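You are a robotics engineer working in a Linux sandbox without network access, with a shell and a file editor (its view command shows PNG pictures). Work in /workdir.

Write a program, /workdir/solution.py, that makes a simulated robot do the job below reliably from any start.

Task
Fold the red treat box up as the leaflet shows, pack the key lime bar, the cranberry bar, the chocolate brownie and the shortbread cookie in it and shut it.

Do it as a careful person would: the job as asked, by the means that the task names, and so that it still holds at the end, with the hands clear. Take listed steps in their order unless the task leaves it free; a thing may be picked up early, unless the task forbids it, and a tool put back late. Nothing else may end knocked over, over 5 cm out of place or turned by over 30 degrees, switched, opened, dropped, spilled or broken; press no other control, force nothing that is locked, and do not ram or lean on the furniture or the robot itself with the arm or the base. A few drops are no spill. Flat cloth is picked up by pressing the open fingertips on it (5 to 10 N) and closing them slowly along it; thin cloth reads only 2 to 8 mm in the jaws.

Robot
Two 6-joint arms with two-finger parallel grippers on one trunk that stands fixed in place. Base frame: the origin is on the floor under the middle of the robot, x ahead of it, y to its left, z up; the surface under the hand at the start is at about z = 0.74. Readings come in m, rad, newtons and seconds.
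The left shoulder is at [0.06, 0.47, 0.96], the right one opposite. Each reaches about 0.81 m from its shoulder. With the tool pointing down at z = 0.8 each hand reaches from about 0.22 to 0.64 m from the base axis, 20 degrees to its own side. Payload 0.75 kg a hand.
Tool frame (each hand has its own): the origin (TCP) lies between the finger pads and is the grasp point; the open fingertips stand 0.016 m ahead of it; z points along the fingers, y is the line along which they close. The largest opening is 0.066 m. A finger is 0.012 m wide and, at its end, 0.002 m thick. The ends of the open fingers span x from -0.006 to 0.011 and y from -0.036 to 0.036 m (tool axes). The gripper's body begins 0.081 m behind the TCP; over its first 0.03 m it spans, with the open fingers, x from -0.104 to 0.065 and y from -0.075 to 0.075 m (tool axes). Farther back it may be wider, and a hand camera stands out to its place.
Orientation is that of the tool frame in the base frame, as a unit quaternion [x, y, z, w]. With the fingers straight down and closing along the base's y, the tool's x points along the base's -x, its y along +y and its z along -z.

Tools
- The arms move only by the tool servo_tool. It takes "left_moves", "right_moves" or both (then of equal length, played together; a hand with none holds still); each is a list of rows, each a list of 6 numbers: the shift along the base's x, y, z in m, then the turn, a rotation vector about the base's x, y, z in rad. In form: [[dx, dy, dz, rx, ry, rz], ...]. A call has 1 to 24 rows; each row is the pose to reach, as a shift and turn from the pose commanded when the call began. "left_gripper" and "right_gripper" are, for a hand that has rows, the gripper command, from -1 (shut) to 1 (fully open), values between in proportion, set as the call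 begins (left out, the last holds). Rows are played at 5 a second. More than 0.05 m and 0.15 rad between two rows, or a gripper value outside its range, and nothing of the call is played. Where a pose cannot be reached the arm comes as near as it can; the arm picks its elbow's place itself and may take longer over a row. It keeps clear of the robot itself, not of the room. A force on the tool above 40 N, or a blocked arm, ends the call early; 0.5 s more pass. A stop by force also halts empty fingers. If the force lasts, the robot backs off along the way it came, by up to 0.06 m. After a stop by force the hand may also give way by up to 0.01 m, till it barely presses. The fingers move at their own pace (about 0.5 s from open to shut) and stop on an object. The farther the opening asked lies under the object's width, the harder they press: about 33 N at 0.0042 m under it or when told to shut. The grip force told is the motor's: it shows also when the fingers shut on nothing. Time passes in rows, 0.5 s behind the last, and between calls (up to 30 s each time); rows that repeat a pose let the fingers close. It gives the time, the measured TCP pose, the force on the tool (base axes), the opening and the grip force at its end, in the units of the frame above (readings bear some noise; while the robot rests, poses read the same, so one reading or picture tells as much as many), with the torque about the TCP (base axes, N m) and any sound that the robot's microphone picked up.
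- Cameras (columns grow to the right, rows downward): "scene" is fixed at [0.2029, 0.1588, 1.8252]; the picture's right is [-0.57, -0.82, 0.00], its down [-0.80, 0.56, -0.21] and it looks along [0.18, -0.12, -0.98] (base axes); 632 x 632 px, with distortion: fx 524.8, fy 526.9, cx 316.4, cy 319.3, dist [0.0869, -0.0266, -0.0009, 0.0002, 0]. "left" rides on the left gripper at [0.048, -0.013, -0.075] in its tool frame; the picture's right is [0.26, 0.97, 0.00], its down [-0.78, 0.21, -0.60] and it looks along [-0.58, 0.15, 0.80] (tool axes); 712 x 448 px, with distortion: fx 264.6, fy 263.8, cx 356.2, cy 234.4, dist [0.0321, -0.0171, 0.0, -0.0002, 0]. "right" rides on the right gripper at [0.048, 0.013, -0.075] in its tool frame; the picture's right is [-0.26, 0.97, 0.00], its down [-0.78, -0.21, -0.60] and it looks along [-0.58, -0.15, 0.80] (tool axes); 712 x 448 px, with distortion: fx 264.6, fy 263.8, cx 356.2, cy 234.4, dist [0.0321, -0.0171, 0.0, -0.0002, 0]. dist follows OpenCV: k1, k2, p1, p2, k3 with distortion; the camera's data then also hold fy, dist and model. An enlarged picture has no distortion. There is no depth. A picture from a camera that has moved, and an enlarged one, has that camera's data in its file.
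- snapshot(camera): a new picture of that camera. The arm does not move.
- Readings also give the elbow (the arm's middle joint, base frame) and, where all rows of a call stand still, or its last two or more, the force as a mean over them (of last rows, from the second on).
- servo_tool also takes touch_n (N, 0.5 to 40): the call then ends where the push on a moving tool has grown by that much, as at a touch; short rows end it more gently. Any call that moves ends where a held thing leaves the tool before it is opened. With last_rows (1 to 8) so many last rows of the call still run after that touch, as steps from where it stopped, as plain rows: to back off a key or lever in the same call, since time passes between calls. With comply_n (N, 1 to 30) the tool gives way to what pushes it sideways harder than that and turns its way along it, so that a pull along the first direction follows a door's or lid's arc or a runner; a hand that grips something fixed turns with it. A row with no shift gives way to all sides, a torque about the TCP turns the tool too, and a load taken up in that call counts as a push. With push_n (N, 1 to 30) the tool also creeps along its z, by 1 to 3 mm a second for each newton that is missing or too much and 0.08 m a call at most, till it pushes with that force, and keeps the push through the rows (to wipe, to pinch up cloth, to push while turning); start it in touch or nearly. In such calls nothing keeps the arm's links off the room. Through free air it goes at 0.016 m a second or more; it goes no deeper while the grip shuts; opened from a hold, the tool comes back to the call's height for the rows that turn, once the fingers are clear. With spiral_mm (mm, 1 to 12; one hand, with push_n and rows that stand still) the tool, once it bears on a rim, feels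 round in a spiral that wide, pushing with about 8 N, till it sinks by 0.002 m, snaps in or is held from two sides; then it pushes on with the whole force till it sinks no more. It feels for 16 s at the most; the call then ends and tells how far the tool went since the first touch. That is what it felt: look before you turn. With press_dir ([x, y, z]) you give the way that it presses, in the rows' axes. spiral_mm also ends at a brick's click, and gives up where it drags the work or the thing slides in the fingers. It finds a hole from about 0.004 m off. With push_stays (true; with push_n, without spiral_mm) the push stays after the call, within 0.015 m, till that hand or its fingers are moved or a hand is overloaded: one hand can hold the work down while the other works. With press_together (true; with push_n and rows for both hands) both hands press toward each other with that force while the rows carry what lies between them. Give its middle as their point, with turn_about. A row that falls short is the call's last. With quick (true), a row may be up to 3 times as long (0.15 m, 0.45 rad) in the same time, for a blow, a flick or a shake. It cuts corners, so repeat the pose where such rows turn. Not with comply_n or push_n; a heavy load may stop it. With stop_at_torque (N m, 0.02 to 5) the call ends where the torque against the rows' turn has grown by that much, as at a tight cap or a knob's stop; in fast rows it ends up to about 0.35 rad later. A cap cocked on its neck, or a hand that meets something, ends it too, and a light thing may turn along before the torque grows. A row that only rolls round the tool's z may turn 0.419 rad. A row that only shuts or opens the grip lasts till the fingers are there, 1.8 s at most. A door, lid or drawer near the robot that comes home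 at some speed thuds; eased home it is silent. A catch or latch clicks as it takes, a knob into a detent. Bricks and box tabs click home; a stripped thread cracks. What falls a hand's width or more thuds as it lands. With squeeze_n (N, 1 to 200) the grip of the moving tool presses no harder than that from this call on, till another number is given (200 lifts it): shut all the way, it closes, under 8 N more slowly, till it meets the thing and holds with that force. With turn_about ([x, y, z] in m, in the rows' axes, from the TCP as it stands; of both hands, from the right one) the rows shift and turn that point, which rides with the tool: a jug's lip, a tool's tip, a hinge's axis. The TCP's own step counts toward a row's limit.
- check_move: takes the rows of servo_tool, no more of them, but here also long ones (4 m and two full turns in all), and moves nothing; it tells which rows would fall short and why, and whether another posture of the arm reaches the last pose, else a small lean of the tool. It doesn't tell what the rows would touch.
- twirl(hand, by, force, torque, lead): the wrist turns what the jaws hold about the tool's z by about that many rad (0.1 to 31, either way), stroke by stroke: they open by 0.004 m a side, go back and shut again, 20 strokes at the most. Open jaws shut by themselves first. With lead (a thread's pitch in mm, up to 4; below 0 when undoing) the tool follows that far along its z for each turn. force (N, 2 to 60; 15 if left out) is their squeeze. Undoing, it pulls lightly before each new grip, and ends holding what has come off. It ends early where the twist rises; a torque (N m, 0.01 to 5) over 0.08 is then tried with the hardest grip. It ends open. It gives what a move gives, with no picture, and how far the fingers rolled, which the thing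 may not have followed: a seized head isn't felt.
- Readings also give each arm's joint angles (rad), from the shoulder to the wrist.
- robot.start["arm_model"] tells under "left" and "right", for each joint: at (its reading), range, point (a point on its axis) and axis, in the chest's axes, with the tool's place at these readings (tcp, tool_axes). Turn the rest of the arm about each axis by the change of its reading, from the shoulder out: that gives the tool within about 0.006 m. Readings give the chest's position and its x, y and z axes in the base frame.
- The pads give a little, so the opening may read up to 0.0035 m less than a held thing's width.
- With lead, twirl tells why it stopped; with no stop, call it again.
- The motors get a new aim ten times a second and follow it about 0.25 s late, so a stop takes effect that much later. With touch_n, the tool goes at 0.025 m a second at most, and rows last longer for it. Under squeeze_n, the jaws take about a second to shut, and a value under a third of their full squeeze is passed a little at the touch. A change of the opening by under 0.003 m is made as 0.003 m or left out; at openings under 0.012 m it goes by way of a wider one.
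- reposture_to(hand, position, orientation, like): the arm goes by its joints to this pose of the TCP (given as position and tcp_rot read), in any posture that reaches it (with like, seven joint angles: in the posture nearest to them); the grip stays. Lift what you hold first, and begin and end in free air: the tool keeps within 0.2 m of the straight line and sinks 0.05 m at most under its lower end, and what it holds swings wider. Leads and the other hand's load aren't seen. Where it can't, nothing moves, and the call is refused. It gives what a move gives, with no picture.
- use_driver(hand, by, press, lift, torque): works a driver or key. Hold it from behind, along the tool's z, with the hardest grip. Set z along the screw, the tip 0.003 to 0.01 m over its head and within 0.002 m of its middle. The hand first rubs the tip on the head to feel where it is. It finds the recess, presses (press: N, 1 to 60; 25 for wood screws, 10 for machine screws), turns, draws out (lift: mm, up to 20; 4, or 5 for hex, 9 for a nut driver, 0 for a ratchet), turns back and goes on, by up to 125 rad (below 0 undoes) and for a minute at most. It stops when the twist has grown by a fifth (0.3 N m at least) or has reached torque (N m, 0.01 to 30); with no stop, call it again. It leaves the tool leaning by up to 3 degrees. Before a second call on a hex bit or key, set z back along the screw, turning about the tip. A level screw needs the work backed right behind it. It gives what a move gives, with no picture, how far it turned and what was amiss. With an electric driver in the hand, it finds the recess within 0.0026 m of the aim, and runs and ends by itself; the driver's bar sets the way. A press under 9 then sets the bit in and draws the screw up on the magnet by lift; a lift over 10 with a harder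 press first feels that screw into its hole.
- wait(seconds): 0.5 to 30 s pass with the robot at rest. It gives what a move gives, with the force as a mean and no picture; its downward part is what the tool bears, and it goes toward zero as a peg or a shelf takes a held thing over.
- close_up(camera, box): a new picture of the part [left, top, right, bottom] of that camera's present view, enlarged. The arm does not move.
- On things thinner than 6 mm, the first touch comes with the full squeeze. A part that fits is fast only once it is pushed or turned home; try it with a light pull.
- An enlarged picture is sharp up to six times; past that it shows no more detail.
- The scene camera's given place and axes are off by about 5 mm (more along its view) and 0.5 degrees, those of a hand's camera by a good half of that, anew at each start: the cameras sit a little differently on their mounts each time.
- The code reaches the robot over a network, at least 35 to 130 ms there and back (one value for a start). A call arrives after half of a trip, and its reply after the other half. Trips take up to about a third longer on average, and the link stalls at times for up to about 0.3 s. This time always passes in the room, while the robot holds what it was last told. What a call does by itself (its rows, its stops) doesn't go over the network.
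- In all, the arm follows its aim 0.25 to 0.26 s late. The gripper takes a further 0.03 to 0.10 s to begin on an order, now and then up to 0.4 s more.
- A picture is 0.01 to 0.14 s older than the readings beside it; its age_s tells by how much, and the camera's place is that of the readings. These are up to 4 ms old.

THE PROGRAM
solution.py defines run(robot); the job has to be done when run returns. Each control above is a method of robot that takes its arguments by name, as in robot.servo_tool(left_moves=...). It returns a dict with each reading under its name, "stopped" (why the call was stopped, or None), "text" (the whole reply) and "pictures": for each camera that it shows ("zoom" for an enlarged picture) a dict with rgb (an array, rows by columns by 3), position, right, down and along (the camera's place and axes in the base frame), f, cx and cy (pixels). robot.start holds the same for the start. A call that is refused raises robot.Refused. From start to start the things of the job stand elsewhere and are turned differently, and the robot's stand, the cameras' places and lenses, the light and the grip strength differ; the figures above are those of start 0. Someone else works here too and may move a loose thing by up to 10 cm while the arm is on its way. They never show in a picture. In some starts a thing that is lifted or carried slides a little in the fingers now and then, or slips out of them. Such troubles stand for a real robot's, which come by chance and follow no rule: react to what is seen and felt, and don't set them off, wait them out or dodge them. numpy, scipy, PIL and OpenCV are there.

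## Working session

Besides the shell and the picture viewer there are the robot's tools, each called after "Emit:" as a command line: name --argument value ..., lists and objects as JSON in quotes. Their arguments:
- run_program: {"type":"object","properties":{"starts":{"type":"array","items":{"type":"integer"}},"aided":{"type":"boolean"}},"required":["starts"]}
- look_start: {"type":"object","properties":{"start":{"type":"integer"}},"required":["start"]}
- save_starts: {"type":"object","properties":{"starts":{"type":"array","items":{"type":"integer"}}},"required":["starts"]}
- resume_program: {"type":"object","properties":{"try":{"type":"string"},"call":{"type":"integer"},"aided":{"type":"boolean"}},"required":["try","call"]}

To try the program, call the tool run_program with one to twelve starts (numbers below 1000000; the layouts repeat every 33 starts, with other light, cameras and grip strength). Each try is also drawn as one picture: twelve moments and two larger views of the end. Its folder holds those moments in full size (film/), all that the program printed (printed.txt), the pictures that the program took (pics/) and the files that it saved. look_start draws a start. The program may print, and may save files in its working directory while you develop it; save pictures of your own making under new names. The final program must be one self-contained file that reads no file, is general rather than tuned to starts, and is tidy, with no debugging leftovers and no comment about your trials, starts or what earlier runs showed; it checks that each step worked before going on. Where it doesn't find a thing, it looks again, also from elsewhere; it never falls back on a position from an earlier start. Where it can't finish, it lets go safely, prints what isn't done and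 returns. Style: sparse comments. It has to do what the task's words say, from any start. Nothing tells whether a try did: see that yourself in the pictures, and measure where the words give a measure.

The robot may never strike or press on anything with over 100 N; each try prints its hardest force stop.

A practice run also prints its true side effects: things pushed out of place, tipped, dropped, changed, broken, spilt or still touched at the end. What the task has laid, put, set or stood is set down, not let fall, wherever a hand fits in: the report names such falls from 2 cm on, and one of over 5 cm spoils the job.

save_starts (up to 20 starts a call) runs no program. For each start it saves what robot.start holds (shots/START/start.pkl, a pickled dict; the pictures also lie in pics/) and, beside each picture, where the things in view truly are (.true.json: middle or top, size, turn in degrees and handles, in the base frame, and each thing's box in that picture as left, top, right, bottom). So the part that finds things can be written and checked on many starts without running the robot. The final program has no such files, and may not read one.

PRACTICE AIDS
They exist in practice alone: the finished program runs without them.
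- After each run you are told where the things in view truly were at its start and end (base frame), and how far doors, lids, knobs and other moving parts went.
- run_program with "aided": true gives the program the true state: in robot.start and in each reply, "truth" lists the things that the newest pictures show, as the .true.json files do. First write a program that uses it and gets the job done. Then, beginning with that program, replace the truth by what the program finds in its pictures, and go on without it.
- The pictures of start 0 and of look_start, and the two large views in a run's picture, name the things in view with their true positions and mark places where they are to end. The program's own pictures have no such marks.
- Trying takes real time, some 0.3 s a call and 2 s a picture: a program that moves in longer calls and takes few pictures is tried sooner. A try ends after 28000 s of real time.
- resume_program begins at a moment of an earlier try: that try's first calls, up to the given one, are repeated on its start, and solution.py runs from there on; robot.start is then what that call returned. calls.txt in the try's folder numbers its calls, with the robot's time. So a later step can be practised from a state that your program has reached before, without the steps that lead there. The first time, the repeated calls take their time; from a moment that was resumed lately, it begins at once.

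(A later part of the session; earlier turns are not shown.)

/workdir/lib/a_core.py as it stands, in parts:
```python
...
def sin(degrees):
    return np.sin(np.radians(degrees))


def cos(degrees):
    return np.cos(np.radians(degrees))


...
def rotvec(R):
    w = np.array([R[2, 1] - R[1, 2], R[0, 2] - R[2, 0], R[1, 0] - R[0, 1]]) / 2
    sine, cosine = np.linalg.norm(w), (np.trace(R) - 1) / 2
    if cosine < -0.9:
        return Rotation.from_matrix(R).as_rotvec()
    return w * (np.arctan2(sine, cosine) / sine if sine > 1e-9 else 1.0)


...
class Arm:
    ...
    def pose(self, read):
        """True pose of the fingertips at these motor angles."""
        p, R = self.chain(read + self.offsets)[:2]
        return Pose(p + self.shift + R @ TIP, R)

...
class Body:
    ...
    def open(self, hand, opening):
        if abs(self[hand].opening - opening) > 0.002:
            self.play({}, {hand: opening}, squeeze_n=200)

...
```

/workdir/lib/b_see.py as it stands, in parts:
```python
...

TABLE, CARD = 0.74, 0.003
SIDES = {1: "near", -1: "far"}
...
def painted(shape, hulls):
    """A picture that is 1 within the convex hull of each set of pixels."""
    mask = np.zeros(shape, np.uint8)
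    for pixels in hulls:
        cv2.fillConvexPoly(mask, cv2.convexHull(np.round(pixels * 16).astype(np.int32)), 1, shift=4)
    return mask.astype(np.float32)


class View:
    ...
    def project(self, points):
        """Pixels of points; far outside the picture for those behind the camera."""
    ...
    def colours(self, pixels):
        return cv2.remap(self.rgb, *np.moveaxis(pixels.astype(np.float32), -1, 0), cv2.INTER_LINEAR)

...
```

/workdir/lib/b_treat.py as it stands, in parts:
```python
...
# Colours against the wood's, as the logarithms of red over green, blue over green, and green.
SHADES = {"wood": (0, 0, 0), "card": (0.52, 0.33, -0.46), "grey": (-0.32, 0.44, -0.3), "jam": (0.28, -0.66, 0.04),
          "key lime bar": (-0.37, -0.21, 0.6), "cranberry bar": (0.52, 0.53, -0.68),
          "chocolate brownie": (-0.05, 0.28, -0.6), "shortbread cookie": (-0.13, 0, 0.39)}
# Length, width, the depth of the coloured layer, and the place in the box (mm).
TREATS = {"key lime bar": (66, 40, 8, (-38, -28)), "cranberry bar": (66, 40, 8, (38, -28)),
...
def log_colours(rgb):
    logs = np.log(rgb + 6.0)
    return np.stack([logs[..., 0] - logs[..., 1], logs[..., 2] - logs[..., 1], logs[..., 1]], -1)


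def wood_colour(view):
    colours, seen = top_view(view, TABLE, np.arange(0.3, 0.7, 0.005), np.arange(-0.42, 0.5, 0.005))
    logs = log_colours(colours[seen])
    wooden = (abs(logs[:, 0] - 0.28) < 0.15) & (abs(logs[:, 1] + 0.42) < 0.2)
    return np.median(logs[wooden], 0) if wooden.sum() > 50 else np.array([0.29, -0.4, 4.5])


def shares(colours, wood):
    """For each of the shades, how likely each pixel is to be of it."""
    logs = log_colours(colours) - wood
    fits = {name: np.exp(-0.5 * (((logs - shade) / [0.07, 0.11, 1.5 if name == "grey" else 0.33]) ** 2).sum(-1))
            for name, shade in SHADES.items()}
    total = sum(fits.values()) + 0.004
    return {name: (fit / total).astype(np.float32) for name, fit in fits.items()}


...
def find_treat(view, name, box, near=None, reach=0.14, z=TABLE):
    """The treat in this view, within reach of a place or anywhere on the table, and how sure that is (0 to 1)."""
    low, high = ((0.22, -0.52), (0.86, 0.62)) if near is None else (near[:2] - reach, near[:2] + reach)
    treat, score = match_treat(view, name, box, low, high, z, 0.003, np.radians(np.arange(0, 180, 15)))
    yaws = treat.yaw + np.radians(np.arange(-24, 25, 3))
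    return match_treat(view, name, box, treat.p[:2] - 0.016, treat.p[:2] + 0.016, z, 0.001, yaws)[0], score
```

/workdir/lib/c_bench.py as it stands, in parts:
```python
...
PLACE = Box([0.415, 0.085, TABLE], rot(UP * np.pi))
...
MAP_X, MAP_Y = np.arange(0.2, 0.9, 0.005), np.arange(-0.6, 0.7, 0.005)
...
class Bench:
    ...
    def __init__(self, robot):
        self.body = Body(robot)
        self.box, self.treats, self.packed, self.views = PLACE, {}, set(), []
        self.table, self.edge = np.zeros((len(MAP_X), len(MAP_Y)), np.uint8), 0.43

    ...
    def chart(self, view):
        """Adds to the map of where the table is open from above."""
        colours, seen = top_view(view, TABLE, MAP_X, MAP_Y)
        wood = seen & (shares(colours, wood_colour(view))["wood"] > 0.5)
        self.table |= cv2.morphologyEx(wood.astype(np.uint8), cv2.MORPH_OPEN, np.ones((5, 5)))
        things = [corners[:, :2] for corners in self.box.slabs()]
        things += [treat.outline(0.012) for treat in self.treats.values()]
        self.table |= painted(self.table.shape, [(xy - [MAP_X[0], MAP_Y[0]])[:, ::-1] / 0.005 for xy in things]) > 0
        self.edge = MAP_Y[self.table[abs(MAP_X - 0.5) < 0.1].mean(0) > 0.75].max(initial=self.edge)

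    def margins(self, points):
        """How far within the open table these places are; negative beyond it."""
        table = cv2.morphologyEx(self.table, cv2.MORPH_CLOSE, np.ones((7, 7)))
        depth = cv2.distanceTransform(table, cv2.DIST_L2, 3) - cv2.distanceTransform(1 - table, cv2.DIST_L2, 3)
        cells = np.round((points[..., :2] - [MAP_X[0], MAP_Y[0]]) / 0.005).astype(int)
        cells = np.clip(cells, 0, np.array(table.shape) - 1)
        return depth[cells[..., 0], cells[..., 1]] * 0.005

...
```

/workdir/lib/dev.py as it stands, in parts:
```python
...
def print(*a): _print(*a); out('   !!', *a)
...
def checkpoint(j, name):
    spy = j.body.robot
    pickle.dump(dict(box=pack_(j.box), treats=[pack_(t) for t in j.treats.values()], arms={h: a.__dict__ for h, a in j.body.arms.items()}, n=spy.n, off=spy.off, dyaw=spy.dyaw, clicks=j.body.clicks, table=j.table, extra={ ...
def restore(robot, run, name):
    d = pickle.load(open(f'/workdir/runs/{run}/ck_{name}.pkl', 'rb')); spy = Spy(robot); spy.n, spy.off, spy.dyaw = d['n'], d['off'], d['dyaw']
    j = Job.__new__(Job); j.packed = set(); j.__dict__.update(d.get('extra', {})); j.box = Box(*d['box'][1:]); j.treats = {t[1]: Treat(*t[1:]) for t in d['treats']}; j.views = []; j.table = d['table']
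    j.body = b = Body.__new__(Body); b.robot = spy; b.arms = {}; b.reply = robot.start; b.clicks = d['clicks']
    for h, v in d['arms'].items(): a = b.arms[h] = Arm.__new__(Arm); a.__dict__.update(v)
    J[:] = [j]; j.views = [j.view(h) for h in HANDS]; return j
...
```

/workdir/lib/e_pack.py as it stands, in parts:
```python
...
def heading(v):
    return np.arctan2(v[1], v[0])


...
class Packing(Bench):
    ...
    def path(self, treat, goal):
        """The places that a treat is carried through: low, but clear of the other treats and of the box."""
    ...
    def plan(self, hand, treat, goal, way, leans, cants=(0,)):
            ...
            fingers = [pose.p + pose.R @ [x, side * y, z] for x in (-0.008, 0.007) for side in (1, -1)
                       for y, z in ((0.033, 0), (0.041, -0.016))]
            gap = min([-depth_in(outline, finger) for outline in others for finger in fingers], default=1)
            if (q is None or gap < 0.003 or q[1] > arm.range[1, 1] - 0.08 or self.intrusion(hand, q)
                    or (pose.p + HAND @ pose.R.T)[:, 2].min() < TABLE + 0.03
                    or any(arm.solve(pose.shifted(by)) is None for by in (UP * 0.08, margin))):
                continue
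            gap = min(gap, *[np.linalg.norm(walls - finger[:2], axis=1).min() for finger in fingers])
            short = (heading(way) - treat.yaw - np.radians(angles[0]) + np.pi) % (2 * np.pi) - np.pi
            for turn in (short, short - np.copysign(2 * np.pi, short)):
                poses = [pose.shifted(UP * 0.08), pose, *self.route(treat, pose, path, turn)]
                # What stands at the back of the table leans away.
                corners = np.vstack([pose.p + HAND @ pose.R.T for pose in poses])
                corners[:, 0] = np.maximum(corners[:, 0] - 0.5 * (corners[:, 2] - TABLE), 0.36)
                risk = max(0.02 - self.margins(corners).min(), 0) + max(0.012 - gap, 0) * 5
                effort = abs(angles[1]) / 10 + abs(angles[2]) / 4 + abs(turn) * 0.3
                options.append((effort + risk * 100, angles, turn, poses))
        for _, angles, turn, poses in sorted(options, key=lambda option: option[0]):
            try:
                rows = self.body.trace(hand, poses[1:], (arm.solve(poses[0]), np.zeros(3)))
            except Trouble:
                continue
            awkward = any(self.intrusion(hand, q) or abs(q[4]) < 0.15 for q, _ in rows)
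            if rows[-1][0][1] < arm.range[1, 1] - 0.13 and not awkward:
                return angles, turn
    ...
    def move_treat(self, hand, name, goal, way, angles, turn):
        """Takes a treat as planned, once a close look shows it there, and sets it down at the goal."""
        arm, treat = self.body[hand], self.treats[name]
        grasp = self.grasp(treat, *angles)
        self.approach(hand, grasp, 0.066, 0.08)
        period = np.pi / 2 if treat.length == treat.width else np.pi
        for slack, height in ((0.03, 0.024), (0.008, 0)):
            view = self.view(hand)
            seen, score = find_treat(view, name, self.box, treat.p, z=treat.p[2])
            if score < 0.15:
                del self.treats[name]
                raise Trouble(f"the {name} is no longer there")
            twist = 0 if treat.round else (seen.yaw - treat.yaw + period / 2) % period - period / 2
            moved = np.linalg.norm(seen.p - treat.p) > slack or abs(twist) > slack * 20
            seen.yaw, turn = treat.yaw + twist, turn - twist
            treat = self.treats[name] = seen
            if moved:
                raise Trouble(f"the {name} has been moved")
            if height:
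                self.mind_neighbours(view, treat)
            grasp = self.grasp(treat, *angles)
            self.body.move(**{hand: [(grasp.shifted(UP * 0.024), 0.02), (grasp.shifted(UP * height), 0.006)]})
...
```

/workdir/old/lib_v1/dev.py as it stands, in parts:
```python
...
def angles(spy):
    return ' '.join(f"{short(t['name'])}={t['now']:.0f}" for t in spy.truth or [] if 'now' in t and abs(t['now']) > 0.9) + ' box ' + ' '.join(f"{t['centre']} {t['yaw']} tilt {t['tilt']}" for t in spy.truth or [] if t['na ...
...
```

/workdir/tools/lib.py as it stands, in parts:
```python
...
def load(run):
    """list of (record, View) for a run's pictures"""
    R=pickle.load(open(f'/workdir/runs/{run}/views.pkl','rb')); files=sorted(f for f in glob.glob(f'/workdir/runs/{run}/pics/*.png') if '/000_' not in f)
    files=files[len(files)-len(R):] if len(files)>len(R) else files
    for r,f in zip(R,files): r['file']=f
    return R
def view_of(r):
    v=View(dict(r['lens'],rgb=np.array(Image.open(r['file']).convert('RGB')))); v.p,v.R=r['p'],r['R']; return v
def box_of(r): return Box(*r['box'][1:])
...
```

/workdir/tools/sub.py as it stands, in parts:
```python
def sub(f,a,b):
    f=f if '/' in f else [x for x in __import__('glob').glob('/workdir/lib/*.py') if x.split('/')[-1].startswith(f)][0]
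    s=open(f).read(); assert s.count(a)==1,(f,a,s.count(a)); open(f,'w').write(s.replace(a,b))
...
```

View /workdir/view/m.png

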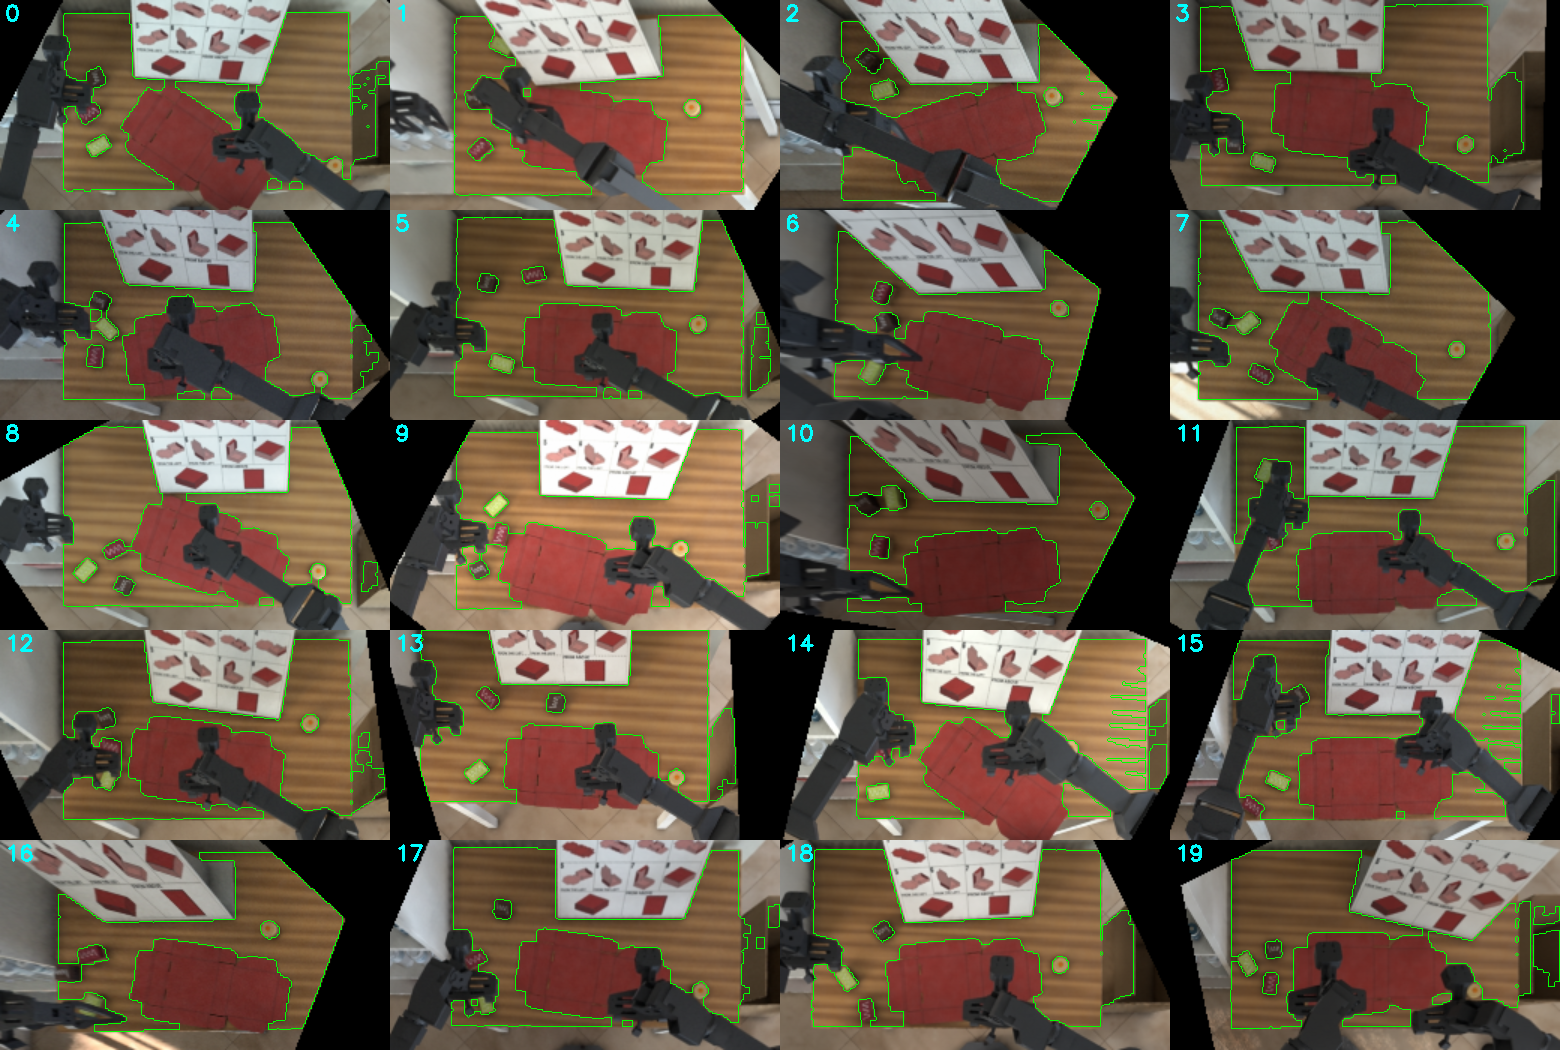

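```bash
cd /workdir && cat > /tmp/c4.py <<'EOF'
import sys; sys.path.insert(0,'/workdir/tools')
from lib import *
import glob
for run in sorted(os.path.basename(d) for d in glob.glob('/workdir/runs/06[1]_*')+glob.glob('/workdir/runs/059_*')):
    R=load(run); k=0
    for r in R:
        t=r['truth'].get('shortbread cookie')
        if r['who']!='move_treat' or not t: continue
        P=np.array(t['centre'])+r['off']
        if np.linalg.norm((P-r['p'])[:2])>0.12: continue
        k+=1
        if k>4: break
        v=view_of(r); w=wood_colour(v)
        tr,s=find_treat(v,'shortbread cookie',box_of(r),np.array([*P[:2],TABLE]))
        c=tr.p if np.linalg.norm((tr.p-P)[:2])<0.012 else P
        a=np.arange(0,360,20)
        def col(rad,z):
            pts=np.c_[c[0]+cos(a)*rad,c[1]+sin(a)*rad,np.full(len(a),z)]
            return np.median(log_colours(v.colours(v.project(pts)[None])[0]),0)-w
        print(run,r['n'],r['camera'][0],f's={s:.2f} e={np.linalg.norm((tr.p-P)[:2])*1000:.0f}','wood',w.round(2),'jam',col(0.003,TABLE+0.018).round(2),'body',col(0.014,TABLE+0.017).round(2),'around',col(0.045,TABLE).round(2))
EOF
python3 /tmp/c4.py
```

```text
059_start0 489 r s=0.77 e=4 wood [ 0.31 -0.39  4.47] jam [ 0.29 -0.64 -0.  ] body [-0.13  0.    0.35] around [-0.01  0.04 -0.1 ]
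059_start0 491 r s=0.64 e=3 wood [ 0.3  -0.38  4.5 ] jam [ 0.28 -0.44 -0.08] body [-0.12  0.01  0.25] around [-0.    0.02 -0.11]
059_start11 483 r s=0.78 e=2 wood [ 0.29 -0.34  4.48] jam [ 0.29 -0.73  0.08] body [-0.13 -0.05  0.47] around [ 0.   -0.02  0.03]
059_start11 485 r s=0.58 e=1 wood [ 0.27 -0.3   4.58] jam [ 0.31 -0.65 -0.07] body [-0.1  -0.08  0.26] around [ 0.02 -0.09 -0.01]
059_start12 483 r s=0.71 e=3 wood [ 0.22 -0.31  4.72] jam [ 0.3  -0.77 -0.01] body [-0.12 -0.07  0.33] around [ 0.01 -0.08 -0.06]
059_start12 485 r s=0.56 e=5 wood [ 0.2  -0.28  4.7 ] jam [ 0.31 -0.64 -0.18] body [-0.1  -0.09  0.12] around [ 0.03 -0.11 -0.09]
059_start13 65 r s=0.73 e=1 wood [ 0.28 -0.39  4.9 ] jam [ 0.29 -0.83 -0.02] body [-0.12  0.01  0.34] around [ 0.03 -0.03 -0.13]
059_start13 67 r s=0.65 e=2 wood [ 0.26 -0.37  4.94] jam [ 0.31 -0.73 -0.22] body [-0.1  -0.02  0.24] around [ 0.04 -0.04 -0.18]
059_start13 481 r s=0.74 e=2 wood [ 0.28 -0.38  4.76] jam [ 0.27 -0.62  0.11] body [-0.12  0.01  0.44] around [ 0.    0.03 -0.03]
059_start13 483 r s=0.54 e=2 wood [ 0.26 -0.35  4.81] jam [ 0.27 -0.42  0.08] body [-0.1  -0.02  0.38] around [0.02 0.02 0.  ]
059_start15 468 r s=0.81 e=1 wood [ 0.3  -0.36  4.44] jam [ 0.29 -0.78  0.12] body [-0.14 -0.01  0.47] around [ 0.   -0.01  0.02]
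059_start15 470 r s=0.70 e=2 wood [ 0.29 -0.33  4.47] jam [ 0.28 -0.59 -0.02] body [-0.12 -0.04  0.29] around [ 0.01 -0.06 -0.03]
059_start16 70 r s=0.69 e=6 wood [ 0.29 -0.33  4.62] jam [ 0.31 -0.81 -0.09] body [-0.11 -0.04  0.28] around [ 0.03 -0.06 -0.06]
059_start16 72 r s=0.64 e=6 wood [ 0.29 -0.35  4.54] jam [ 0.31 -0.76 -0.18] body [-0.11 -0.02  0.17] around [ 0.02 -0.04 -0.06]
059_start16 501 r s=0.70 e=4 wood [ 0.29 -0.33  4.67] jam [ 0.3  -0.69 -0.05] body [-0.12 -0.04  0.28] around [ 0.01 -0.06 -0.1 ]
059_start16 503 r s=0.55 e=4 wood [ 0.28 -0.3   4.7 ] jam [ 0.3  -0.61 -0.19] body [-0.09 -0.06  0.11] around [ 0.03 -0.09 -0.14]
059_start18 62 r s=0.73 e=3 wood [ 0.23 -0.37  4.51] jam [ 0.31 -0.8   0.02] body [-0.12 -0.01  0.38] around [ 0.02 -0.01 -0.07]
059_start18 64 r s=0.66 e=4 wood [ 0.23 -0.37  4.5 ] jam [ 0.31 -0.73 -0.11] body [-0.11 -0.01  0.29] around [ 0.01 -0.01 -0.13]
059_start18 463 r s=0.71 e=2 wood [ 0.22 -0.32  4.52] jam [ 0.29 -0.6  -0.  ] body [-0.11 -0.07  0.34] around [ 0.01 -0.02 -0.13]
059_start18 465 r s=0.49 e=3 wood [ 0.21 -0.29  4.5 ] jam [ 0.29 -0.46 -0.04] body [-0.09 -0.08  0.27] around [ 0.02 -0.04 -0.08]
059_start3 64 r s=0.78 e=7 wood [ 0.27 -0.38  4.59] jam [ 0.3  -0.81  0.02] body [-0.13  0.    0.39] around [ 0.01 -0.   -0.03]
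059_start3 66 r s=0.72 e=8 wood [ 0.26 -0.37  4.55] jam [ 0.31 -0.72 -0.13] body [-0.11 -0.01  0.28] around [ 0.02 -0.01 -0.08]
059_start3 483 r s=0.76 e=8 wood [ 0.27 -0.36  4.58] jam [ 0.29 -0.61  0.05] body [-0.13 -0.01  0.4 ] around [ 0.01  0.03 -0.05]
059_start3 485 r s=0.59 e=8 wood [ 0.26 -0.35  4.51] jam [ 0.28 -0.38  0.03] body [-0.11 -0.01  0.36] around [ 0.    0.02 -0.02]
059_start6 66 r s=0.74 e=2 wood [ 0.23 -0.34  4.57] jam [ 0.3  -0.76 -0.03] body [-0.12 -0.02  0.33] around [ 0.01 -0.03 -0.06]
059_start6 68 r s=0.70 e=3 wood [ 0.22 -0.34  4.52] jam [ 0.31 -0.65 -0.16] body [-0.11 -0.02  0.23] around [ 0.01 -0.02 -0.09]
059_start6 537 r s=0.62 e=1 wood [ 0.22 -0.29  4.53] jam [ 0.31 -0.64 -0.1 ] body [-0.09 -0.07  0.22] around [ 0.02 -0.06 -0.15]
059_start6 539 r s=0.49 e=3 wood [ 0.21 -0.28  4.48] jam [ 0.29 -0.54 -0.15] body [-0.09 -0.07  0.1 ] around [ 0.03 -0.08 -0.13]
059_start8 532 r s=0.70 e=3 wood [ 0.23 -0.35  4.68] jam [ 0.28 -0.73  0.12] body [-0.14  0.    0.46] around [ 0.01 -0.02  0.05]
059_start8 534 r s=0.64 e=3 wood [ 0.23 -0.33  4.69] jam [ 0.27 -0.6  -0.02] body [-0.13 -0.04  0.31] around [ 0.02 -0.05  0.02]
061_start34 502 r s=0.74 e=2 wood [ 0.27 -0.3   4.39] jam [ 0.29 -0.66  0.05] body [-0.13 -0.03  0.39] around [-0.   -0.01  0.02]
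061_start34 504 r s=0.63 e=4 wood [ 0.27 -0.29  4.46] jam [ 0.28 -0.47 -0.1 ] body [-0.12 -0.01  0.22] around [-0.   -0.03  0.03]
061_start35 63 r s=0.68 e=3 wood [ 0.31 -0.45  4.43] jam [ 0.32 -0.82 -0.04] body [-0.1  -0.02  0.33] around [ 0.04 -0.06 -0.1 ]
061_start35 65 r s=0.62 e=4 wood [ 0.31 -0.45  4.46] jam [ 0.31 -0.66 -0.12] body [-0.09 -0.02  0.27] around [ 0.03 -0.04 -0.1 ]
061_start35 483 r s=0.72 e=4 wood [ 0.32 -0.39  4.38] jam [ 0.31 -0.82 -0.01] body [-0.11 -0.07  0.31] around [ 0.01 -0.08 -0.07]
061_start35 485 r s=0.54 e=4 wood [ 0.3  -0.35  4.33] jam [ 0.31 -0.73 -0.18] body [-0.09 -0.11  0.13] around [ 0.04 -0.14 -0.11]
061_start37 486 r s=0.72 e=2 wood [ 0.32 -0.38  4.59] jam [ 0.24 -0.54  0.12] body [-0.16 -0.01  0.47] around [-0.03  0.03 -0.03]
061_start37 488 r s=0.60 e=1 wood [ 0.27 -0.33  4.68] jam [ 0.27 -0.45 -0.01] body [-0.11 -0.05  0.32] around [ 0.01 -0.01 -0.08]
061_start38 478 r s=0.78 e=1 wood [ 0.25 -0.31  4.44] jam [ 0.3  -0.73  0.09] body [-0.13 -0.04  0.45] around [ 0.02 -0.04 -0.05]
061_start38 480 r s=0.66 e=1 wood [ 0.24 -0.29  4.46] jam [ 0.3  -0.61 -0.03] body [-0.11 -0.05  0.31] around [ 0.02 -0.05  0.01]
061_start40 64 r s=0.78 e=2 wood [ 0.31 -0.45  4.69] jam [ 0.3  -0.84  0.03] body [-0.13  0.01  0.4 ] around [ 0.01 -0.01 -0.03]
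061_start40 66 r s=0.77 e=2 wood [ 0.31 -0.43  4.67] jam [ 0.31 -0.77 -0.12] body [-0.12 -0.01  0.31] around [ 0.01 -0.01 -0.09]
061_start40 548 r s=0.35 e=4 wood [ 0.31 -0.37  4.69] jam [ 0.24 -0.4   0.07] body [-0.12 -0.06  0.37] around [-0.04  0.04 -0.  ]
061_start40 550 r s=0.05 e=2 wood [ 0.29 -0.35  4.69] jam [ 0.17 -0.15  0.12] body [-0.11 -0.08  0.3 ] around [-0.01  0.03  0.01]
061_start42 90 r s=0.73 e=5 wood [ 0.32 -0.4   4.61] jam [ 0.3  -0.8   0.02] body [-0.13  0.    0.4 ] around [ 0.01 -0.02  0.01]
061_start42 92 r s=0.73 e=5 wood [ 0.32 -0.39  4.53] jam [ 0.31 -0.77 -0.06] body [-0.12 -0.01  0.35] around [ 0.02 -0.03 -0.02]
061_start42 535 r s=0.78 e=8 wood [ 0.32 -0.37  4.49] jam [ 0.29 -0.75  0.13] body [-0.13 -0.02  0.49] around [ 0.01 -0.03  0.02]
061_start42 537 r s=0.62 e=6 wood [ 0.3  -0.32  4.55] jam [ 0.3  -0.63 -0.04] body [-0.1  -0.07  0.32] around [ 0.03 -0.08 -0.02]
061_start43 510 r s=0.78 e=1 wood [ 0.24 -0.4   4.59] jam [ 0.26 -0.6   0.12] body [-0.14  0.02  0.44] around [-0.01  0.02  0.04]
061_start43 512 r s=0.68 e=3 wood [ 0.23 -0.39  4.66] jam [ 0.26 -0.5   0.02] body [-0.13  0.    0.34] around [0.   0.   0.01]
061_start44 465 r s=0.67 e=5 wood [ 0.19 -0.4   4.73] jam [ 0.27 -0.67  0.05] body [-0.13  0.04  0.39] around [-0.01  0.04 -0.01]
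061_start44 467 r s=0.65 e=3 wood [ 0.19 -0.4   4.62] jam [ 0.27 -0.52 -0.04] body [-0.13  0.02  0.32] around [-0.01  0.02  0.02]
061_start47 68 r s=0.69 e=3 wood [ 0.29 -0.39  4.61] jam [ 0.3  -0.87 -0.01] body [-0.13 -0.    0.35] around [ 0.01 -0.02  0.04]
061_start47 70 r s=0.69 e=2 wood [ 0.29 -0.39  4.52] jam [ 0.3  -0.73 -0.07] body [-0.12 -0.01  0.32] around [ 0.01 -0.01  0.  ]
061_start47 497 r s=0.77 e=3 wood [ 0.29 -0.35  4.53] jam [ 0.29 -0.71  0.07] body [-0.13 -0.04  0.42] around [ 0.01 -0.04 -0.1 ]
061_start47 499 r s=0.62 e=1 wood [ 0.27 -0.3   4.54] jam [ 0.3  -0.64 -0.07] body [-0.1  -0.08  0.26] around [ 0.04 -0.11 -0.07]
061_start50 473 r s=0.79 e=4 wood [ 0.3 -0.4  4.5] jam [ 0.28 -0.79  0.12] body [-0.14 -0.01  0.48] around [ 0.   -0.02  0.01]
061_start50 475 r s=0.02 e=142 wood [ 0.29 -0.35  4.47] jam [-0.29  0.35 -2.68] body [-0.29  0.35 -2.68] around [-0.29  0.35 -2.68]
061_start50 489 r s=0.80 e=3 wood [ 0.3  -0.39  4.48] jam [ 0.28 -0.79  0.12] body [-0.14 -0.01  0.47] around [ 0.01 -0.03  0.01]
061_start50 491 r s=0.69 e=1 wood [ 0.28 -0.34  4.57] jam [ 0.3  -0.71 -0.07] body [-0.11 -0.06  0.29] around [ 0.03 -0.07 -0.06]
```

```bash
cd /workdir && cat tools/sub.py && cp -r lib old/lib_061 && cat > /tmp/c5.py <<'EOF'
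import sys; sys.path.insert(0,'/workdir/tools')
import lib
from lib import *
import glob
G=lib.G
def variant(shade,sb):
    def shares(colours, wood):
        logs = log_colours(colours) - wood
        S=dict(SHADES,jam=shade)
        fits = {name: np.exp(-0.5 * (((logs - sh) / [0.07, sb if name=='jam' else 0.11, 1.5 if name == "grey" else 0.33]) ** 2).sum(-1)) for name, sh in S.items()}
        total = sum(fits.values()) + 0.004
        return {name: (fit / total).astype(np.float32) for name, fit in fits.items()}
    return shares
V=[variant((0.28,-0.66,0.04),0.11),variant((0.27,-0.58,0.02),0.2)]
rows=[]
for run in sorted(os.path.basename(d) for d in glob.glob('/workdir/runs/06[1]_*')+glob.glob('/workdir/runs/059_*')):
    R=load(run); k=0
    for r in R:
        if r['who'] not in('move_treat','search','look_inside'): continue
        if run=='061_start40' and r['n']>570: continue
        t=r['truth'].get('shortbread cookie'); v=view_of(r); b=box_of(r); o=[]
        P=np.array(t['centre'])+r['off'] if t else None
        for f in V:
            G['shares']=f
            if r['who']=='move_treat': tr,s=find_treat(v,'shortbread cookie',b,np.array([*(r['p']+r['R'][:,2]*0.1)[:2],TABLE]))
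            elif r['who']=='look_inside': tr,s=find_treat(v,'shortbread cookie',b,b.p,0.075,TABLE+CARD)
            else: tr,s=find_treat(v,'shortbread cookie',b)
            e=np.linalg.norm((tr.p-P)[:2])*1000 if t else 999
            o+=[s,e]
        rows.append((run,r['n'],r['who'],*o))
pickle.dump(rows,open('/tmp/rows.pkl','wb'))
for who in('move_treat','search','look_inside'):
    A=np.array([r[3:] for r in rows if r[2]==who])
    for k in (0,2):
        tp=A[A[:,k+1]<20]; fp=A[A[:,k+1]>=20]
        print(who,k,'TP',len(tp),np.sort(tp[:,k])[:8].round(2),'err',tp[:,k+1].mean().round(1),tp[:,k+1].max().round(1),'FP',len(fp),np.sort(fp[:,k])[::-1][:8].round(2))
EOF
time python3 /tmp/c5.py
```

```text
def sub(f,a,b):
    f=f if '/' in f else [x for x in __import__('glob').glob('/workdir/lib/*.py') if x.split('/')[-1].startswith(f)][0]
    s=open(f).read(); assert s.count(a)==1,(f,a,s.count(a)); open(f,'w').write(s.replace(a,b))
def cut(f,a,b,new):
    """replace from the start of a up to (not including) b"""
    f=f if '/' in f else [x for x in __import__('glob').glob('/workdir/lib/*.py') if x.split('/')[-1].startswith(f)][0]
    s=open(f).read(); assert s.count(a)==1,(f,a,s.count(a)); i=s.index(a); k=s.index(b,i+1) if b else len(s); open(f,'w').write(s[:i]+new+s[k:])
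move_treat 0 TP 59 [0.33 0.33 0.49 0.53 0.55 0.55 0.55 0.55] err 3.3 8.2 FP 178 [0.06 0.06 0.04 0.04 0.04 0.04 0.04 0.03]
move_treat 2 TP 61 [0.3  0.36 0.55 0.56 0.57 0.58 0.59 0.59] err 3.2 7.7 FP 176 [0.09 0.09 0.07 0.06 0.06 0.06 0.05 0.05]
search 0 TP 28 [0.   0.02 0.03 0.03 0.34 0.36 0.43 0.46] err 4.7 17.3 FP 46 [0.04 0.03 0.03 0.03 0.02 0.02 0.02 0.02]
search 2 TP 27 [0.02 0.03 0.03 0.43 0.45 0.5  0.56 0.56] err 4.4 17.3 FP 47 [0.04 0.04 0.03 0.03 0.03 0.03 0.02 0.02]
look_inside 0 TP 19 [0.3  0.45 0.5  0.5  0.51 0.51 0.52 0.52] err 2.5 13.3 FP 0 []
look_inside 2 TP 19 [0.34 0.56 0.58 0.58 0.58 0.58 0.58 0.59] err 2.4 12.3 FP 0 []
real	0m36.957s
user	0m35.744s
sys	0m1.359s
```

```bash
cd /workdir && python3 - <<'EOF'
import sys; sys.path.insert(0,'tools')
from sub import *
sub('b_t','"jam": (0.28, -0.66, 0.04)','"jam": (0.27, -0.58, 0.02)')
sub('b_t','''# Length, width, the depth''','''SPREADS = dict.fromkeys(SHADES, (0.07, 0.11, 0.33)) | {"grey": (0.07, 0.11, 1.5), "jam": (0.07, 0.2, 0.33)}
# Length, width, the depth''')
sub('b_t','''    fits = {name: np.exp(-0.5 * (((logs - shade) / [0.07, 0.11, 1.5 if name == "grey" else 0.33]) ** 2).sum(-1))
            for name, shade in SHADES.items()}
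''','''    fits = {name: np.exp(-0.5 * (((logs - shade) / SPREADS[name]) ** 2).sum(-1)) for name, shade in SHADES.items()}
''')
sub('b_s','TABLE, CARD = 0.74, 0.003','TABLE, TABLE_WIDTH, CARD = 0.74, 0.96, 0.003')
sub('c_','''        self.table |= painted(self.table.shape, [(xy - [MAP_X[0], MAP_Y[0]])[:, ::-1] / 0.005 for xy in things]) > 0
''','''        covered = painted(self.table.shape, [(xy - [MAP_X[0], MAP_Y[0]])[:, ::-1] / 0.005 for xy in things])
        # The flat box may overhang the table's front edge.
        self.table |= (covered > 0) & (MAP_X[:, None] > 0.31)
''')
sub('c_','''        table = cv2.morphologyEx(self.table, cv2.MORPH_CLOSE, np.ones((7, 7)))
''','''        table = cv2.morphologyEx(self.table, cv2.MORPH_CLOSE, np.ones((7, 7))) * (MAP_Y > self.edge - TABLE_WIDTH)
''')
EOF
for r in runs/061_* runs/059_*; do python3 - $r <<'EOF'
import sys,pickle,glob,numpy as np
r=sys.argv[1]
fs=sorted([f for f in glob.glob(r+'/ck_*.pkl') if f.split('ck_')[1][0].isdigit()],key=lambda f:int(f.split('ck_')[1][:-4]))
d=pickle.load(open(fs[0],'rb')); e=pickle.load(open(fs[-1],'rb'))
X,Y=np.arange(0.2,0.9,0.005),np.arange(-0.6,0.7,0.005)
m=d['table'][(X>0.34)&(X<0.8)].mean(0)
print(r, round(d['extra']['edge'],3), round(e['extra']['edge'],3), 'right', Y[m>0.85].min().round(3) if (m>0.85).any() else None, 'w', (d['extra']['edge']-Y[m>0.85].min()).round(3))
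EOF
done
```

```text
runs/061_start34 0.485 0.485 right -0.475 w 0.96
runs/061_start35 0.495 0.495 right -0.465 w 0.96
runs/061_start37 0.48 0.48 right -0.475 w 0.955
runs/061_start38 0.48 0.48 right -0.485 w 0.965
runs/061_start40 0.585 0.585 right -0.37 w 0.955
runs/061_start42 0.48 0.48 right -0.48 w 0.96
runs/061_start43 0.485 0.485 right -0.48 w 0.965
runs/061_start44 0.48 0.48 right -0.48 w 0.96
runs/061_start47 0.435 0.435 right -0.515 w 0.95
runs/061_start50 0.48 0.48 right -0.48 w 0.96
runs/059_start0 0.485 0.485 right -0.47 w 0.955
runs/059_start11 0.48 0.48 right -0.485 w 0.965
runs/059_start12 0.49 0.49 right -0.465 w 0.955
runs/059_start13 0.595 0.595 right -0.375 w 0.97
runs/059_start15 0.485 0.485 right -0.475 w 0.96
runs/059_start16 0.485 0.485 right -0.465 w 0.95
runs/059_start18 0.585 0.585 right -0.375 w 0.96
runs/059_start3 0.585 0.585 right -0.365 w 0.95
runs/059_start6 0.535 0.535 right -0.42 w 0.955
runs/059_start8 0.485 0.485 right -0.47 w 0.955
```

```bash
cd /workdir && python3 - <<'EOF'
import sys; sys.path.insert(0,'tools')
from sub import *
sub('c_','''        self.box, self.treats, self.packed, self.views = PLACE, {}, set(), []
''','''        self.box, self.treats, self.packed, self.views, self.blind = PLACE, {}, set(), [], []
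''')
sub('e_','''            short = (heading(way)''','''            blind = sum(np.linalg.norm(old.p - pose.p) < 0.015 and np.linalg.norm(rotvec(old.R.T @ pose.R)) < 0.7
                        for old in self.blind)
            short = (heading(way)''')
sub('e_','''abs(angles[2]) / 4 + abs(turn) * 0.3
''','''abs(angles[2]) / 4 + abs(turn) * 0.3 + blind * 3
''')
sub('e_','''            if score < 0.15:
                del self.treats[name]
''','''            if score < 0.15:
                # Glare may hide it as well, so another grasp is preferred if it is found here again.
                self.blind.append(grasp)
                del self.treats[name]
''')
sub('dev','j.packed = set(); ','j.packed = set(); j.blind = []; ')
sub('dev',"if k not in ('body', 'box', 'treats', 'views', 'table')","if k not in ('body', 'box', 'treats', 'views', 'table', 'blind')")
EOF
cat lib/a_core.py; cat mk
```

```text
"""Folds the red treat box, packs the four treats in it and shuts it."""
import re
from collections import namedtuple
from contextlib import suppress
from functools import cached_property
from itertools import product

import cv2
import numpy as np
from scipy.optimize import least_squares
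from scipy.spatial.transform import Rotation

UP = np.array([0.0, 0.0, 1.0])
HANDS = ("left", "right")


class Trouble(Exception):
    """A step cannot be done."""


class Slip(Trouble):
    """What the fingers held has left them."""


class Refusal(Trouble):
    """The robot would not make a move."""


def sin(degrees):
    return np.sin(np.radians(degrees))


def cos(degrees):
    return np.cos(np.radians(degrees))


def unit(v):
    v = np.asarray(v, float)
    return v / np.linalg.norm(v)


def cross(a, b):
    return np.array([a[1] * b[2] - a[2] * b[1], a[2] * b[0] - a[0] * b[2], a[0] * b[1] - a[1] * b[0]])


def rot(v):
    return cv2.Rodrigues(np.asarray(v, float))[0]


def rotvec(R):
    w = np.array([R[2, 1] - R[1, 2], R[0, 2] - R[2, 0], R[1, 0] - R[0, 1]]) / 2
    sine, cosine = np.linalg.norm(w), (np.trace(R) - 1) / 2
    if cosine < -0.9:
        return Rotation.from_matrix(R).as_rotvec()
    return w * (np.arctan2(sine, cosine) / sine if sine > 1e-9 else 1.0)


def orthonormal(M):
    U, _, V = np.linalg.svd(M)
    return U @ V


def frame(z, y):
    """Tool axes with the fingers along z, closing as nearly along y as can be."""
    z = unit(z)
    y = unit(np.asarray(y, float) - z * np.dot(y, z))
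    return np.column_stack([cross(y, z), y, z])


# ---------------------------------------------------------------- arms

TIP = np.array([0.004, 0.0, 0.0165])
# The outermost corners of the hand and its wrist, from the fingertips.
HAND = np.array([[x, s * y, z] for s in (1, -1) for x, y, z in (
    (-0.114, 0.023, -0.108), (-0.114, 0.023, -0.153), (-0.02, 0.076, -0.087), (0.018, 0.076, -0.087),
    (0, 0.076, -0.114), (0.06, 0.025, -0.088), (0.06, 0.025, -0.108), (-0.032, 0.035, -0.23), (0.032, 0.035, -0.23),
    (0, 0.06, -0.05))])
JOINTS = [0, 1, 3, 4, 5, 6]
# Joint servos: stiffness, sag under the arm's weight, and the dead band of their friction.
STIFFNESS = np.array([120.0, 265.0, 227.0, 40.0, 120.0, 10.4])
SAG = np.array([[0, 3.46, -2.65, -0.9, -2.3, 0], [0, 2.2, 4.22, 6.2, 13.4, 0]]) / 1000
BAND = np.array([[5.8, 3.35, 10.7, 5.2, 3.3, 7.4], [0, 1.48, -0.4, 4.0, -1.5, 0]]) / 1000


class Pose:
    """Place of the fingertips' middle, the tool's axes, and the force to press with."""

    def __init__(self, p, R, force=(0, 0, 0)):
        self.p, self.R, self.force = np.array(p, float), R, np.array(force, float)

    def shifted(self, by):
        return Pose(self.p + by, self.R, self.force)

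    def pressing(self, force):
        return Pose(self.p, self.R, force)

    def toward(self, other, part):
        return Pose(self.p + (other.p - self.p) * part, rot(rotvec(other.R @ self.R.T) * part) @ self.R,
                    self.force + (other.force - self.force) * part)


class Arm:
    """Kinematics of one arm. True angles are the motors' readings plus `offsets`."""

    UPPER, CRANK, FORE, TOOL = 0.30586, 0.19611, 0.3, 0.1997

    def __init__(self, name, start):
        model = start["arm_model"][name]
        self.name = name
        self.range = np.array(model["range"])[JOINTS]
        self.shoulder = np.array(model["point"][1]) + np.round(start["chest position"], 3)
        self.sense = np.sign(model["axis"][0][2])
        self.offsets, self.shift = np.zeros(6), np.zeros(3)
        self.side, self.force = np.zeros(6), np.zeros(3)
        self.update(start)
        self.aim, self.command = self.read, self.measured
        camera, (p, R) = start["pictures"][name], self.chain(self.read)[:2]
        self.given_mount = (R.T @ (camera["position"] - p),
                            R.T @ orthonormal(np.column_stack([camera[k] for k in ("right", "down", "along")])))
        self.mount_error = np.zeros(6)

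    def chain(self, q):
        """TCP place and axes, and each joint's axis and a point on it."""
        waist = rot(UP * self.sense * q[0])
        fore = waist @ rot([0, q[1] + q[2], 0])
        rolled = fore @ rot(UP * self.sense * q[3])
        R = rolled @ rot([0, q[4], 0]) @ rot(UP * self.sense * q[5])
        elbow = self.shoulder + waist @ [np.sin(q[1] + self.CRANK), 0, np.cos(q[1] + self.CRANK)] * self.UPPER
        wrist = elbow + fore[:, 2] * self.FORE
        axes = np.array([UP * self.sense, waist[:, 1], waist[:, 1], fore[:, 2] * self.sense, rolled[:, 1],
                         R[:, 2] * self.sense])
        return wrist + R[:, 2] * self.TOOL, R, axes, np.array([self.shoulder] * 2 + [elbow] + [wrist] * 3)

    def pose(self, read):
        """True pose of the fingertips at these motor angles."""
        p, R = self.chain(read + self.offsets)[:2]
        return Pose(p + self.shift + R @ TIP, R)

    def corners(self, read):
        """Points on the outside of the hand, and along the forearm's left side."""
        p, R, _, points = self.chain(read + self.offsets)
        return np.vstack([p + (HAND + TIP) @ R.T, np.linspace(points[2], points[3], 12) + [0, 0.03, 0]]) + self.shift

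    def camera(self, read):
        """True place and axes of the hand's camera at these motor angles."""
        p, R = self.chain(read + self.offsets)[:2]
        return (p + self.shift + R @ (self.given_mount[0] + self.mount_error[:3]),
                R @ rot(self.mount_error[3:]) @ self.given_mount[1])

    def calibrate(self, sightings):
        """Fits the arm's errors to sightings: motor angles, camera place, axes and their covariance."""
        prior = np.repeat([0.05, 0.015, 0.0035, 0.005], [6, 3, 3, 3])
        noise = np.diag(np.repeat([0.0005, 0.003], 3) ** 2)
        whiten = [np.linalg.inv(np.linalg.cholesky(s[3] + noise)) for s in sightings]

        def misfits(x):
            self.offsets, self.shift, self.mount_error = x[:6], x[6:9], x[9:]
            rows = []
            for (read, p, R, _), W in zip(sightings, whiten):
                place, axes = self.camera(read)
                rows.append(W @ np.r_[place - p, rotvec(axes @ R.T)])
            return np.r_[np.ravel(rows), x / prior]

        x = least_squares(misfits, np.r_[self.offsets, self.shift, self.mount_error], x_scale=prior).x
        x = least_squares(misfits, x, x_scale=prior, loss="cauchy", f_scale=2).x
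        return np.linalg.norm(misfits(x)[:-15].reshape(-1, 6), axis=1)

    def solve(self, pose, near=None):
        """Motor angles for a true pose, next to `near` or with the forearm least twisted; None if out of reach."""
        wrist = pose.p - pose.R @ (TIP + UP * self.TOOL) - self.shift - self.shoulder
        cosine = (wrist @ wrist - self.UPPER ** 2 - self.FORE ** 2) / (2 * self.UPPER * self.FORE)
        if abs(cosine) > 0.995:
            return None
        bend, heading = np.arccos(cosine), np.arctan2(wrist[1], wrist[0])
        upper = np.arctan2(np.hypot(*wrist[:2]), wrist[2]) - np.arctan2(
            self.FORE * np.sin(bend), self.UPPER + self.FORE * cosine)
        M = rot([0, -upper - bend, 0]) @ rot(-UP * heading) @ pose.R
        options = [np.array([heading * self.sense, upper - self.CRANK, bend + self.CRANK,
                             np.arctan2(s * M[1, 2], s * M[0, 2]) * self.sense, s * np.arccos(min(M[2, 2], 1.0)),
                             np.arctan2(s * M[2, 1], -s * M[2, 0]) * self.sense]) - self.offsets for s in (1, -1)]
        options = [q for q in options if np.all(q > self.range[:, 0] + 0.05) and np.all(q < self.range[:, 1] - 0.05)
                   and (near is None or abs(q - near).max() < 0.9)]
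        return min(options, key=lambda q: abs(q[3]) + 0.3 * abs(q[5]), default=None)

    def goal(self):
        return self.pose(self.aim).pressing(self.force)

    def actual(self):
        return self.pose(self.read)

    def weight(self, q):
        """Torque of the arm's own weight on each joint."""
        p, R, axes, points = self.chain(q)
        masses = ((1, (points[1] + points[2]) / 2, 0.8), (2, (points[2] + points[4]) / 2, 0.75),
                  (5, p - R @ [0.01, 0, 0.11], 0.8))
        torque = np.zeros(6)
        for last, centre, mass in masses:
            torque[:last + 1] += (np.cross(axes, centre - points) @ UP)[:last + 1] * -9.81 * mass
        return torque

    def lead(self, q, side, force):
        """The TCP pose to command so that the soft joints come to rest at q, pressing with force."""
        weight = self.weight(q)
        p, R, axes, points = self.chain(q)
        load = np.cross(axes, p + R @ TIP - points) @ force
        aim = q - SAG[0] - SAG[1] * weight + side * (BAND[0] + BAND[1] * abs(weight)) + load / STIFFNESS
        return self.chain(np.clip(aim, self.range[:, 0] + 0.005, self.range[:, 1] - 0.005))[:2]

    def head_for(self, q, force):
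        self.side = np.clip(self.side + (q - self.aim) / 0.002, -1, 1)
        self.aim, self.force, self.command = q, force, self.lead(q, self.side, force)
        return self.command

    def update(self, reply):
        self.opening = reply[self.name + "_gripper_width"]
        self.felt = np.array(reply[self.name + "_force"])
        self.measured = (np.array(reply[self.name + "_position"]),
                         Rotation.from_quat(reply[self.name + "_tcp_rot"]).as_matrix())
        coarse = np.array(reply[self.name + "_joint angles"])[JOINTS]
        # The position reads finer than the angles do.
        p, _, axes, points = self.chain(coarse)
        self.read = coarse + np.linalg.pinv(np.cross(axes, p - points).T, 1e-3) @ (self.measured[0] - p)


class Body:
    """Moves both arms along true poses, making up for sag and friction."""

    def __init__(self, robot):
        self.robot = robot
        self.arms = {hand: Arm(hand, robot.start) for hand in HANDS}
        self.clicks = 0

    def __getitem__(self, hand):
        return self.arms[hand]

    def take(self, reply):
        self.clicks += str(reply.get("heard")).count("click")
        for arm in self.arms.values():
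            arm.update(reply)
        if reply["stopped"]:
            for arm in self.arms.values():
                arm.aim, arm.command, arm.force = arm.read, arm.measured, np.zeros(3)
            raise (Slip if "left the tool" in reply["stopped"] else Trouble)(reply["stopped"])

    def call(self, control, **arguments):
        try:
            self.take(getattr(self.robot, control)(**arguments))
        except self.robot.Refused as refusal:
            raise Refusal(refusal) from None

    def anchor(self, hand, q):
        """Goes to q by the joints, after which the commanded pose is known exactly."""
        arm = self[hand]
        side = np.where(abs(q - arm.read) > 0.02, np.sign(q - arm.read), arm.side)
        p, R = arm.lead(q, side, np.zeros(3))
        self.call("reposture_to", hand=hand, position=p.tolist(), like=np.insert(q, 2, 0).tolist(),
                  orientation=Rotation.from_matrix(R).as_quat().tolist())
        arm.aim, arm.command, arm.side, arm.force = q, (p, R), side, np.zeros(3)

    def trace(self, hand, legs, start=None):
        """Rows (angles, force) for straight legs, each a Pose or (Pose, metres a row)."""
        arm = self[hand]
        q, force = (arm.aim, arm.force) if start is None else start
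        here, rows = arm.pose(q).pressing(force), []
        for leg in legs:
            to, step = leg if isinstance(leg, tuple) else (leg, 0.035)
            count = max(1, int(np.ceil(max(np.linalg.norm(to.p - here.p) / step,
                                           np.linalg.norm(rotvec(to.R @ here.R.T)) / min(0.12, step * 15),
                                           np.linalg.norm(to.force - here.force) / 6) - 0.01)))
            for i in range(1, count + 1):
                pose = here.toward(to, i / count)
                q = arm.solve(pose, q)
                if q is None:
                    raise Trouble(f"the {hand} hand cannot reach {np.round(pose.p, 3)}")
                rows.append((q, pose.force))
            here = to
        return rows

    def open(self, hand, opening):
        if abs(self[hand].opening - opening) > 0.002:
            self.play({}, {hand: opening}, squeeze_n=200)

    def grip(self, hand, opening, force, rows=5):
        self.play({hand: [(self[hand].aim, self[hand].force)] * rows}, {hand: opening}, squeeze_n=force)

    def move(self, grip=None, **legs):
        self.play({hand: self.trace(hand, way) for hand, way in legs.items()}, grip)

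    def play(self, rows, grip=None, holding=False, **options):
        """Plays rows of one or both arms; the shorter list waits at its end.
        Card that slides from between the fingers ends the move only if they are holding it."""
        rows = dict(rows)
        for hand in grip or {}:
            options[hand + "_gripper"] = float(np.clip(grip[hand] / 0.033 - 1, -1, 1))
            rows.setdefault(hand, [(self[hand].aim, self[hand].force)])
        pressing = {hand: [(arm.aim, arm.force * part) for part in (0.4, 0.7, 1)]
                    for hand, arm in self.arms.items() if arm.force.any()}
        commands, numbers, origins = [], [], {hand: self[hand].command for hand in rows}
        for i in range(max(len(way) for way in rows.values())):
            ends = {hand: (self[hand].command, self[hand].head_for(*way[min(i, len(way) - 1)]))
                    for hand, way in rows.items()}
            count = 1 + int(max(max(np.linalg.norm(b[0] - a[0]) / 0.049, np.linalg.norm(rotvec(b[1] @ a[1].T)) / 0.145)
                                for a, b in ends.values()))
            numbers += [i] * count
            commands += [{hand: (a[0] + (b[0] - a[0]) * part, rot(rotvec(b[1] @ a[1].T) * part) @ a[1])
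                          for hand, (a, b) in ends.items()} for part in np.arange(1, count + 1) / count]
        for first in range(0, len(commands), 24):
            batch = commands[first:first + 24]
            moves = {hand + "_moves": [np.r_[row[hand][0] - p, rotvec(row[hand][1] @ R.T)].tolist() for row in batch]
                     for hand, (p, R) in origins.items()}
            origins = batch[-1]
            try:
                self.call("servo_tool", **moves, **({} if first else options))
            except Slip as slip:
                if holding:
                    raise
                row = re.search(r"row (\d+)", str(slip))
                reached = numbers[first + min(int(row[1]) if row else len(batch), len(batch)) - 1]
                rest = {hand: way[min(reached, len(way) - 1):] for hand, way in rows.items()}
                return self.play(pressing | rest, **options)

    def wait(self, seconds):
        with suppress(Slip):
            self.call("wait", seconds=seconds)

    def look(self, camera, box=None):
        if box is None:
            return self.robot.snapshot(camera=camera)["pictures"][camera]
        return self.robot.close_up(camera=camera, box=[int(v) for v in box])["pictures"]["zoom"]
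#!/bin/bash
# ./mk            final build;  ./mk exp/X.py   build with dev hooks
F="lib/a_core.py lib/b_see.py lib/b_treat.py lib/c_bench.py lib/d_fold.py lib/e_pack.py lib/f_job.py"
if [ $# = 0 ]; then cat $F > solution.py; else cat $F lib/dev.py "$@" > solution.py; fi
python3 -m pyflakes solution.py 2>/dev/null | head; python3 -m py_compile solution.py
```

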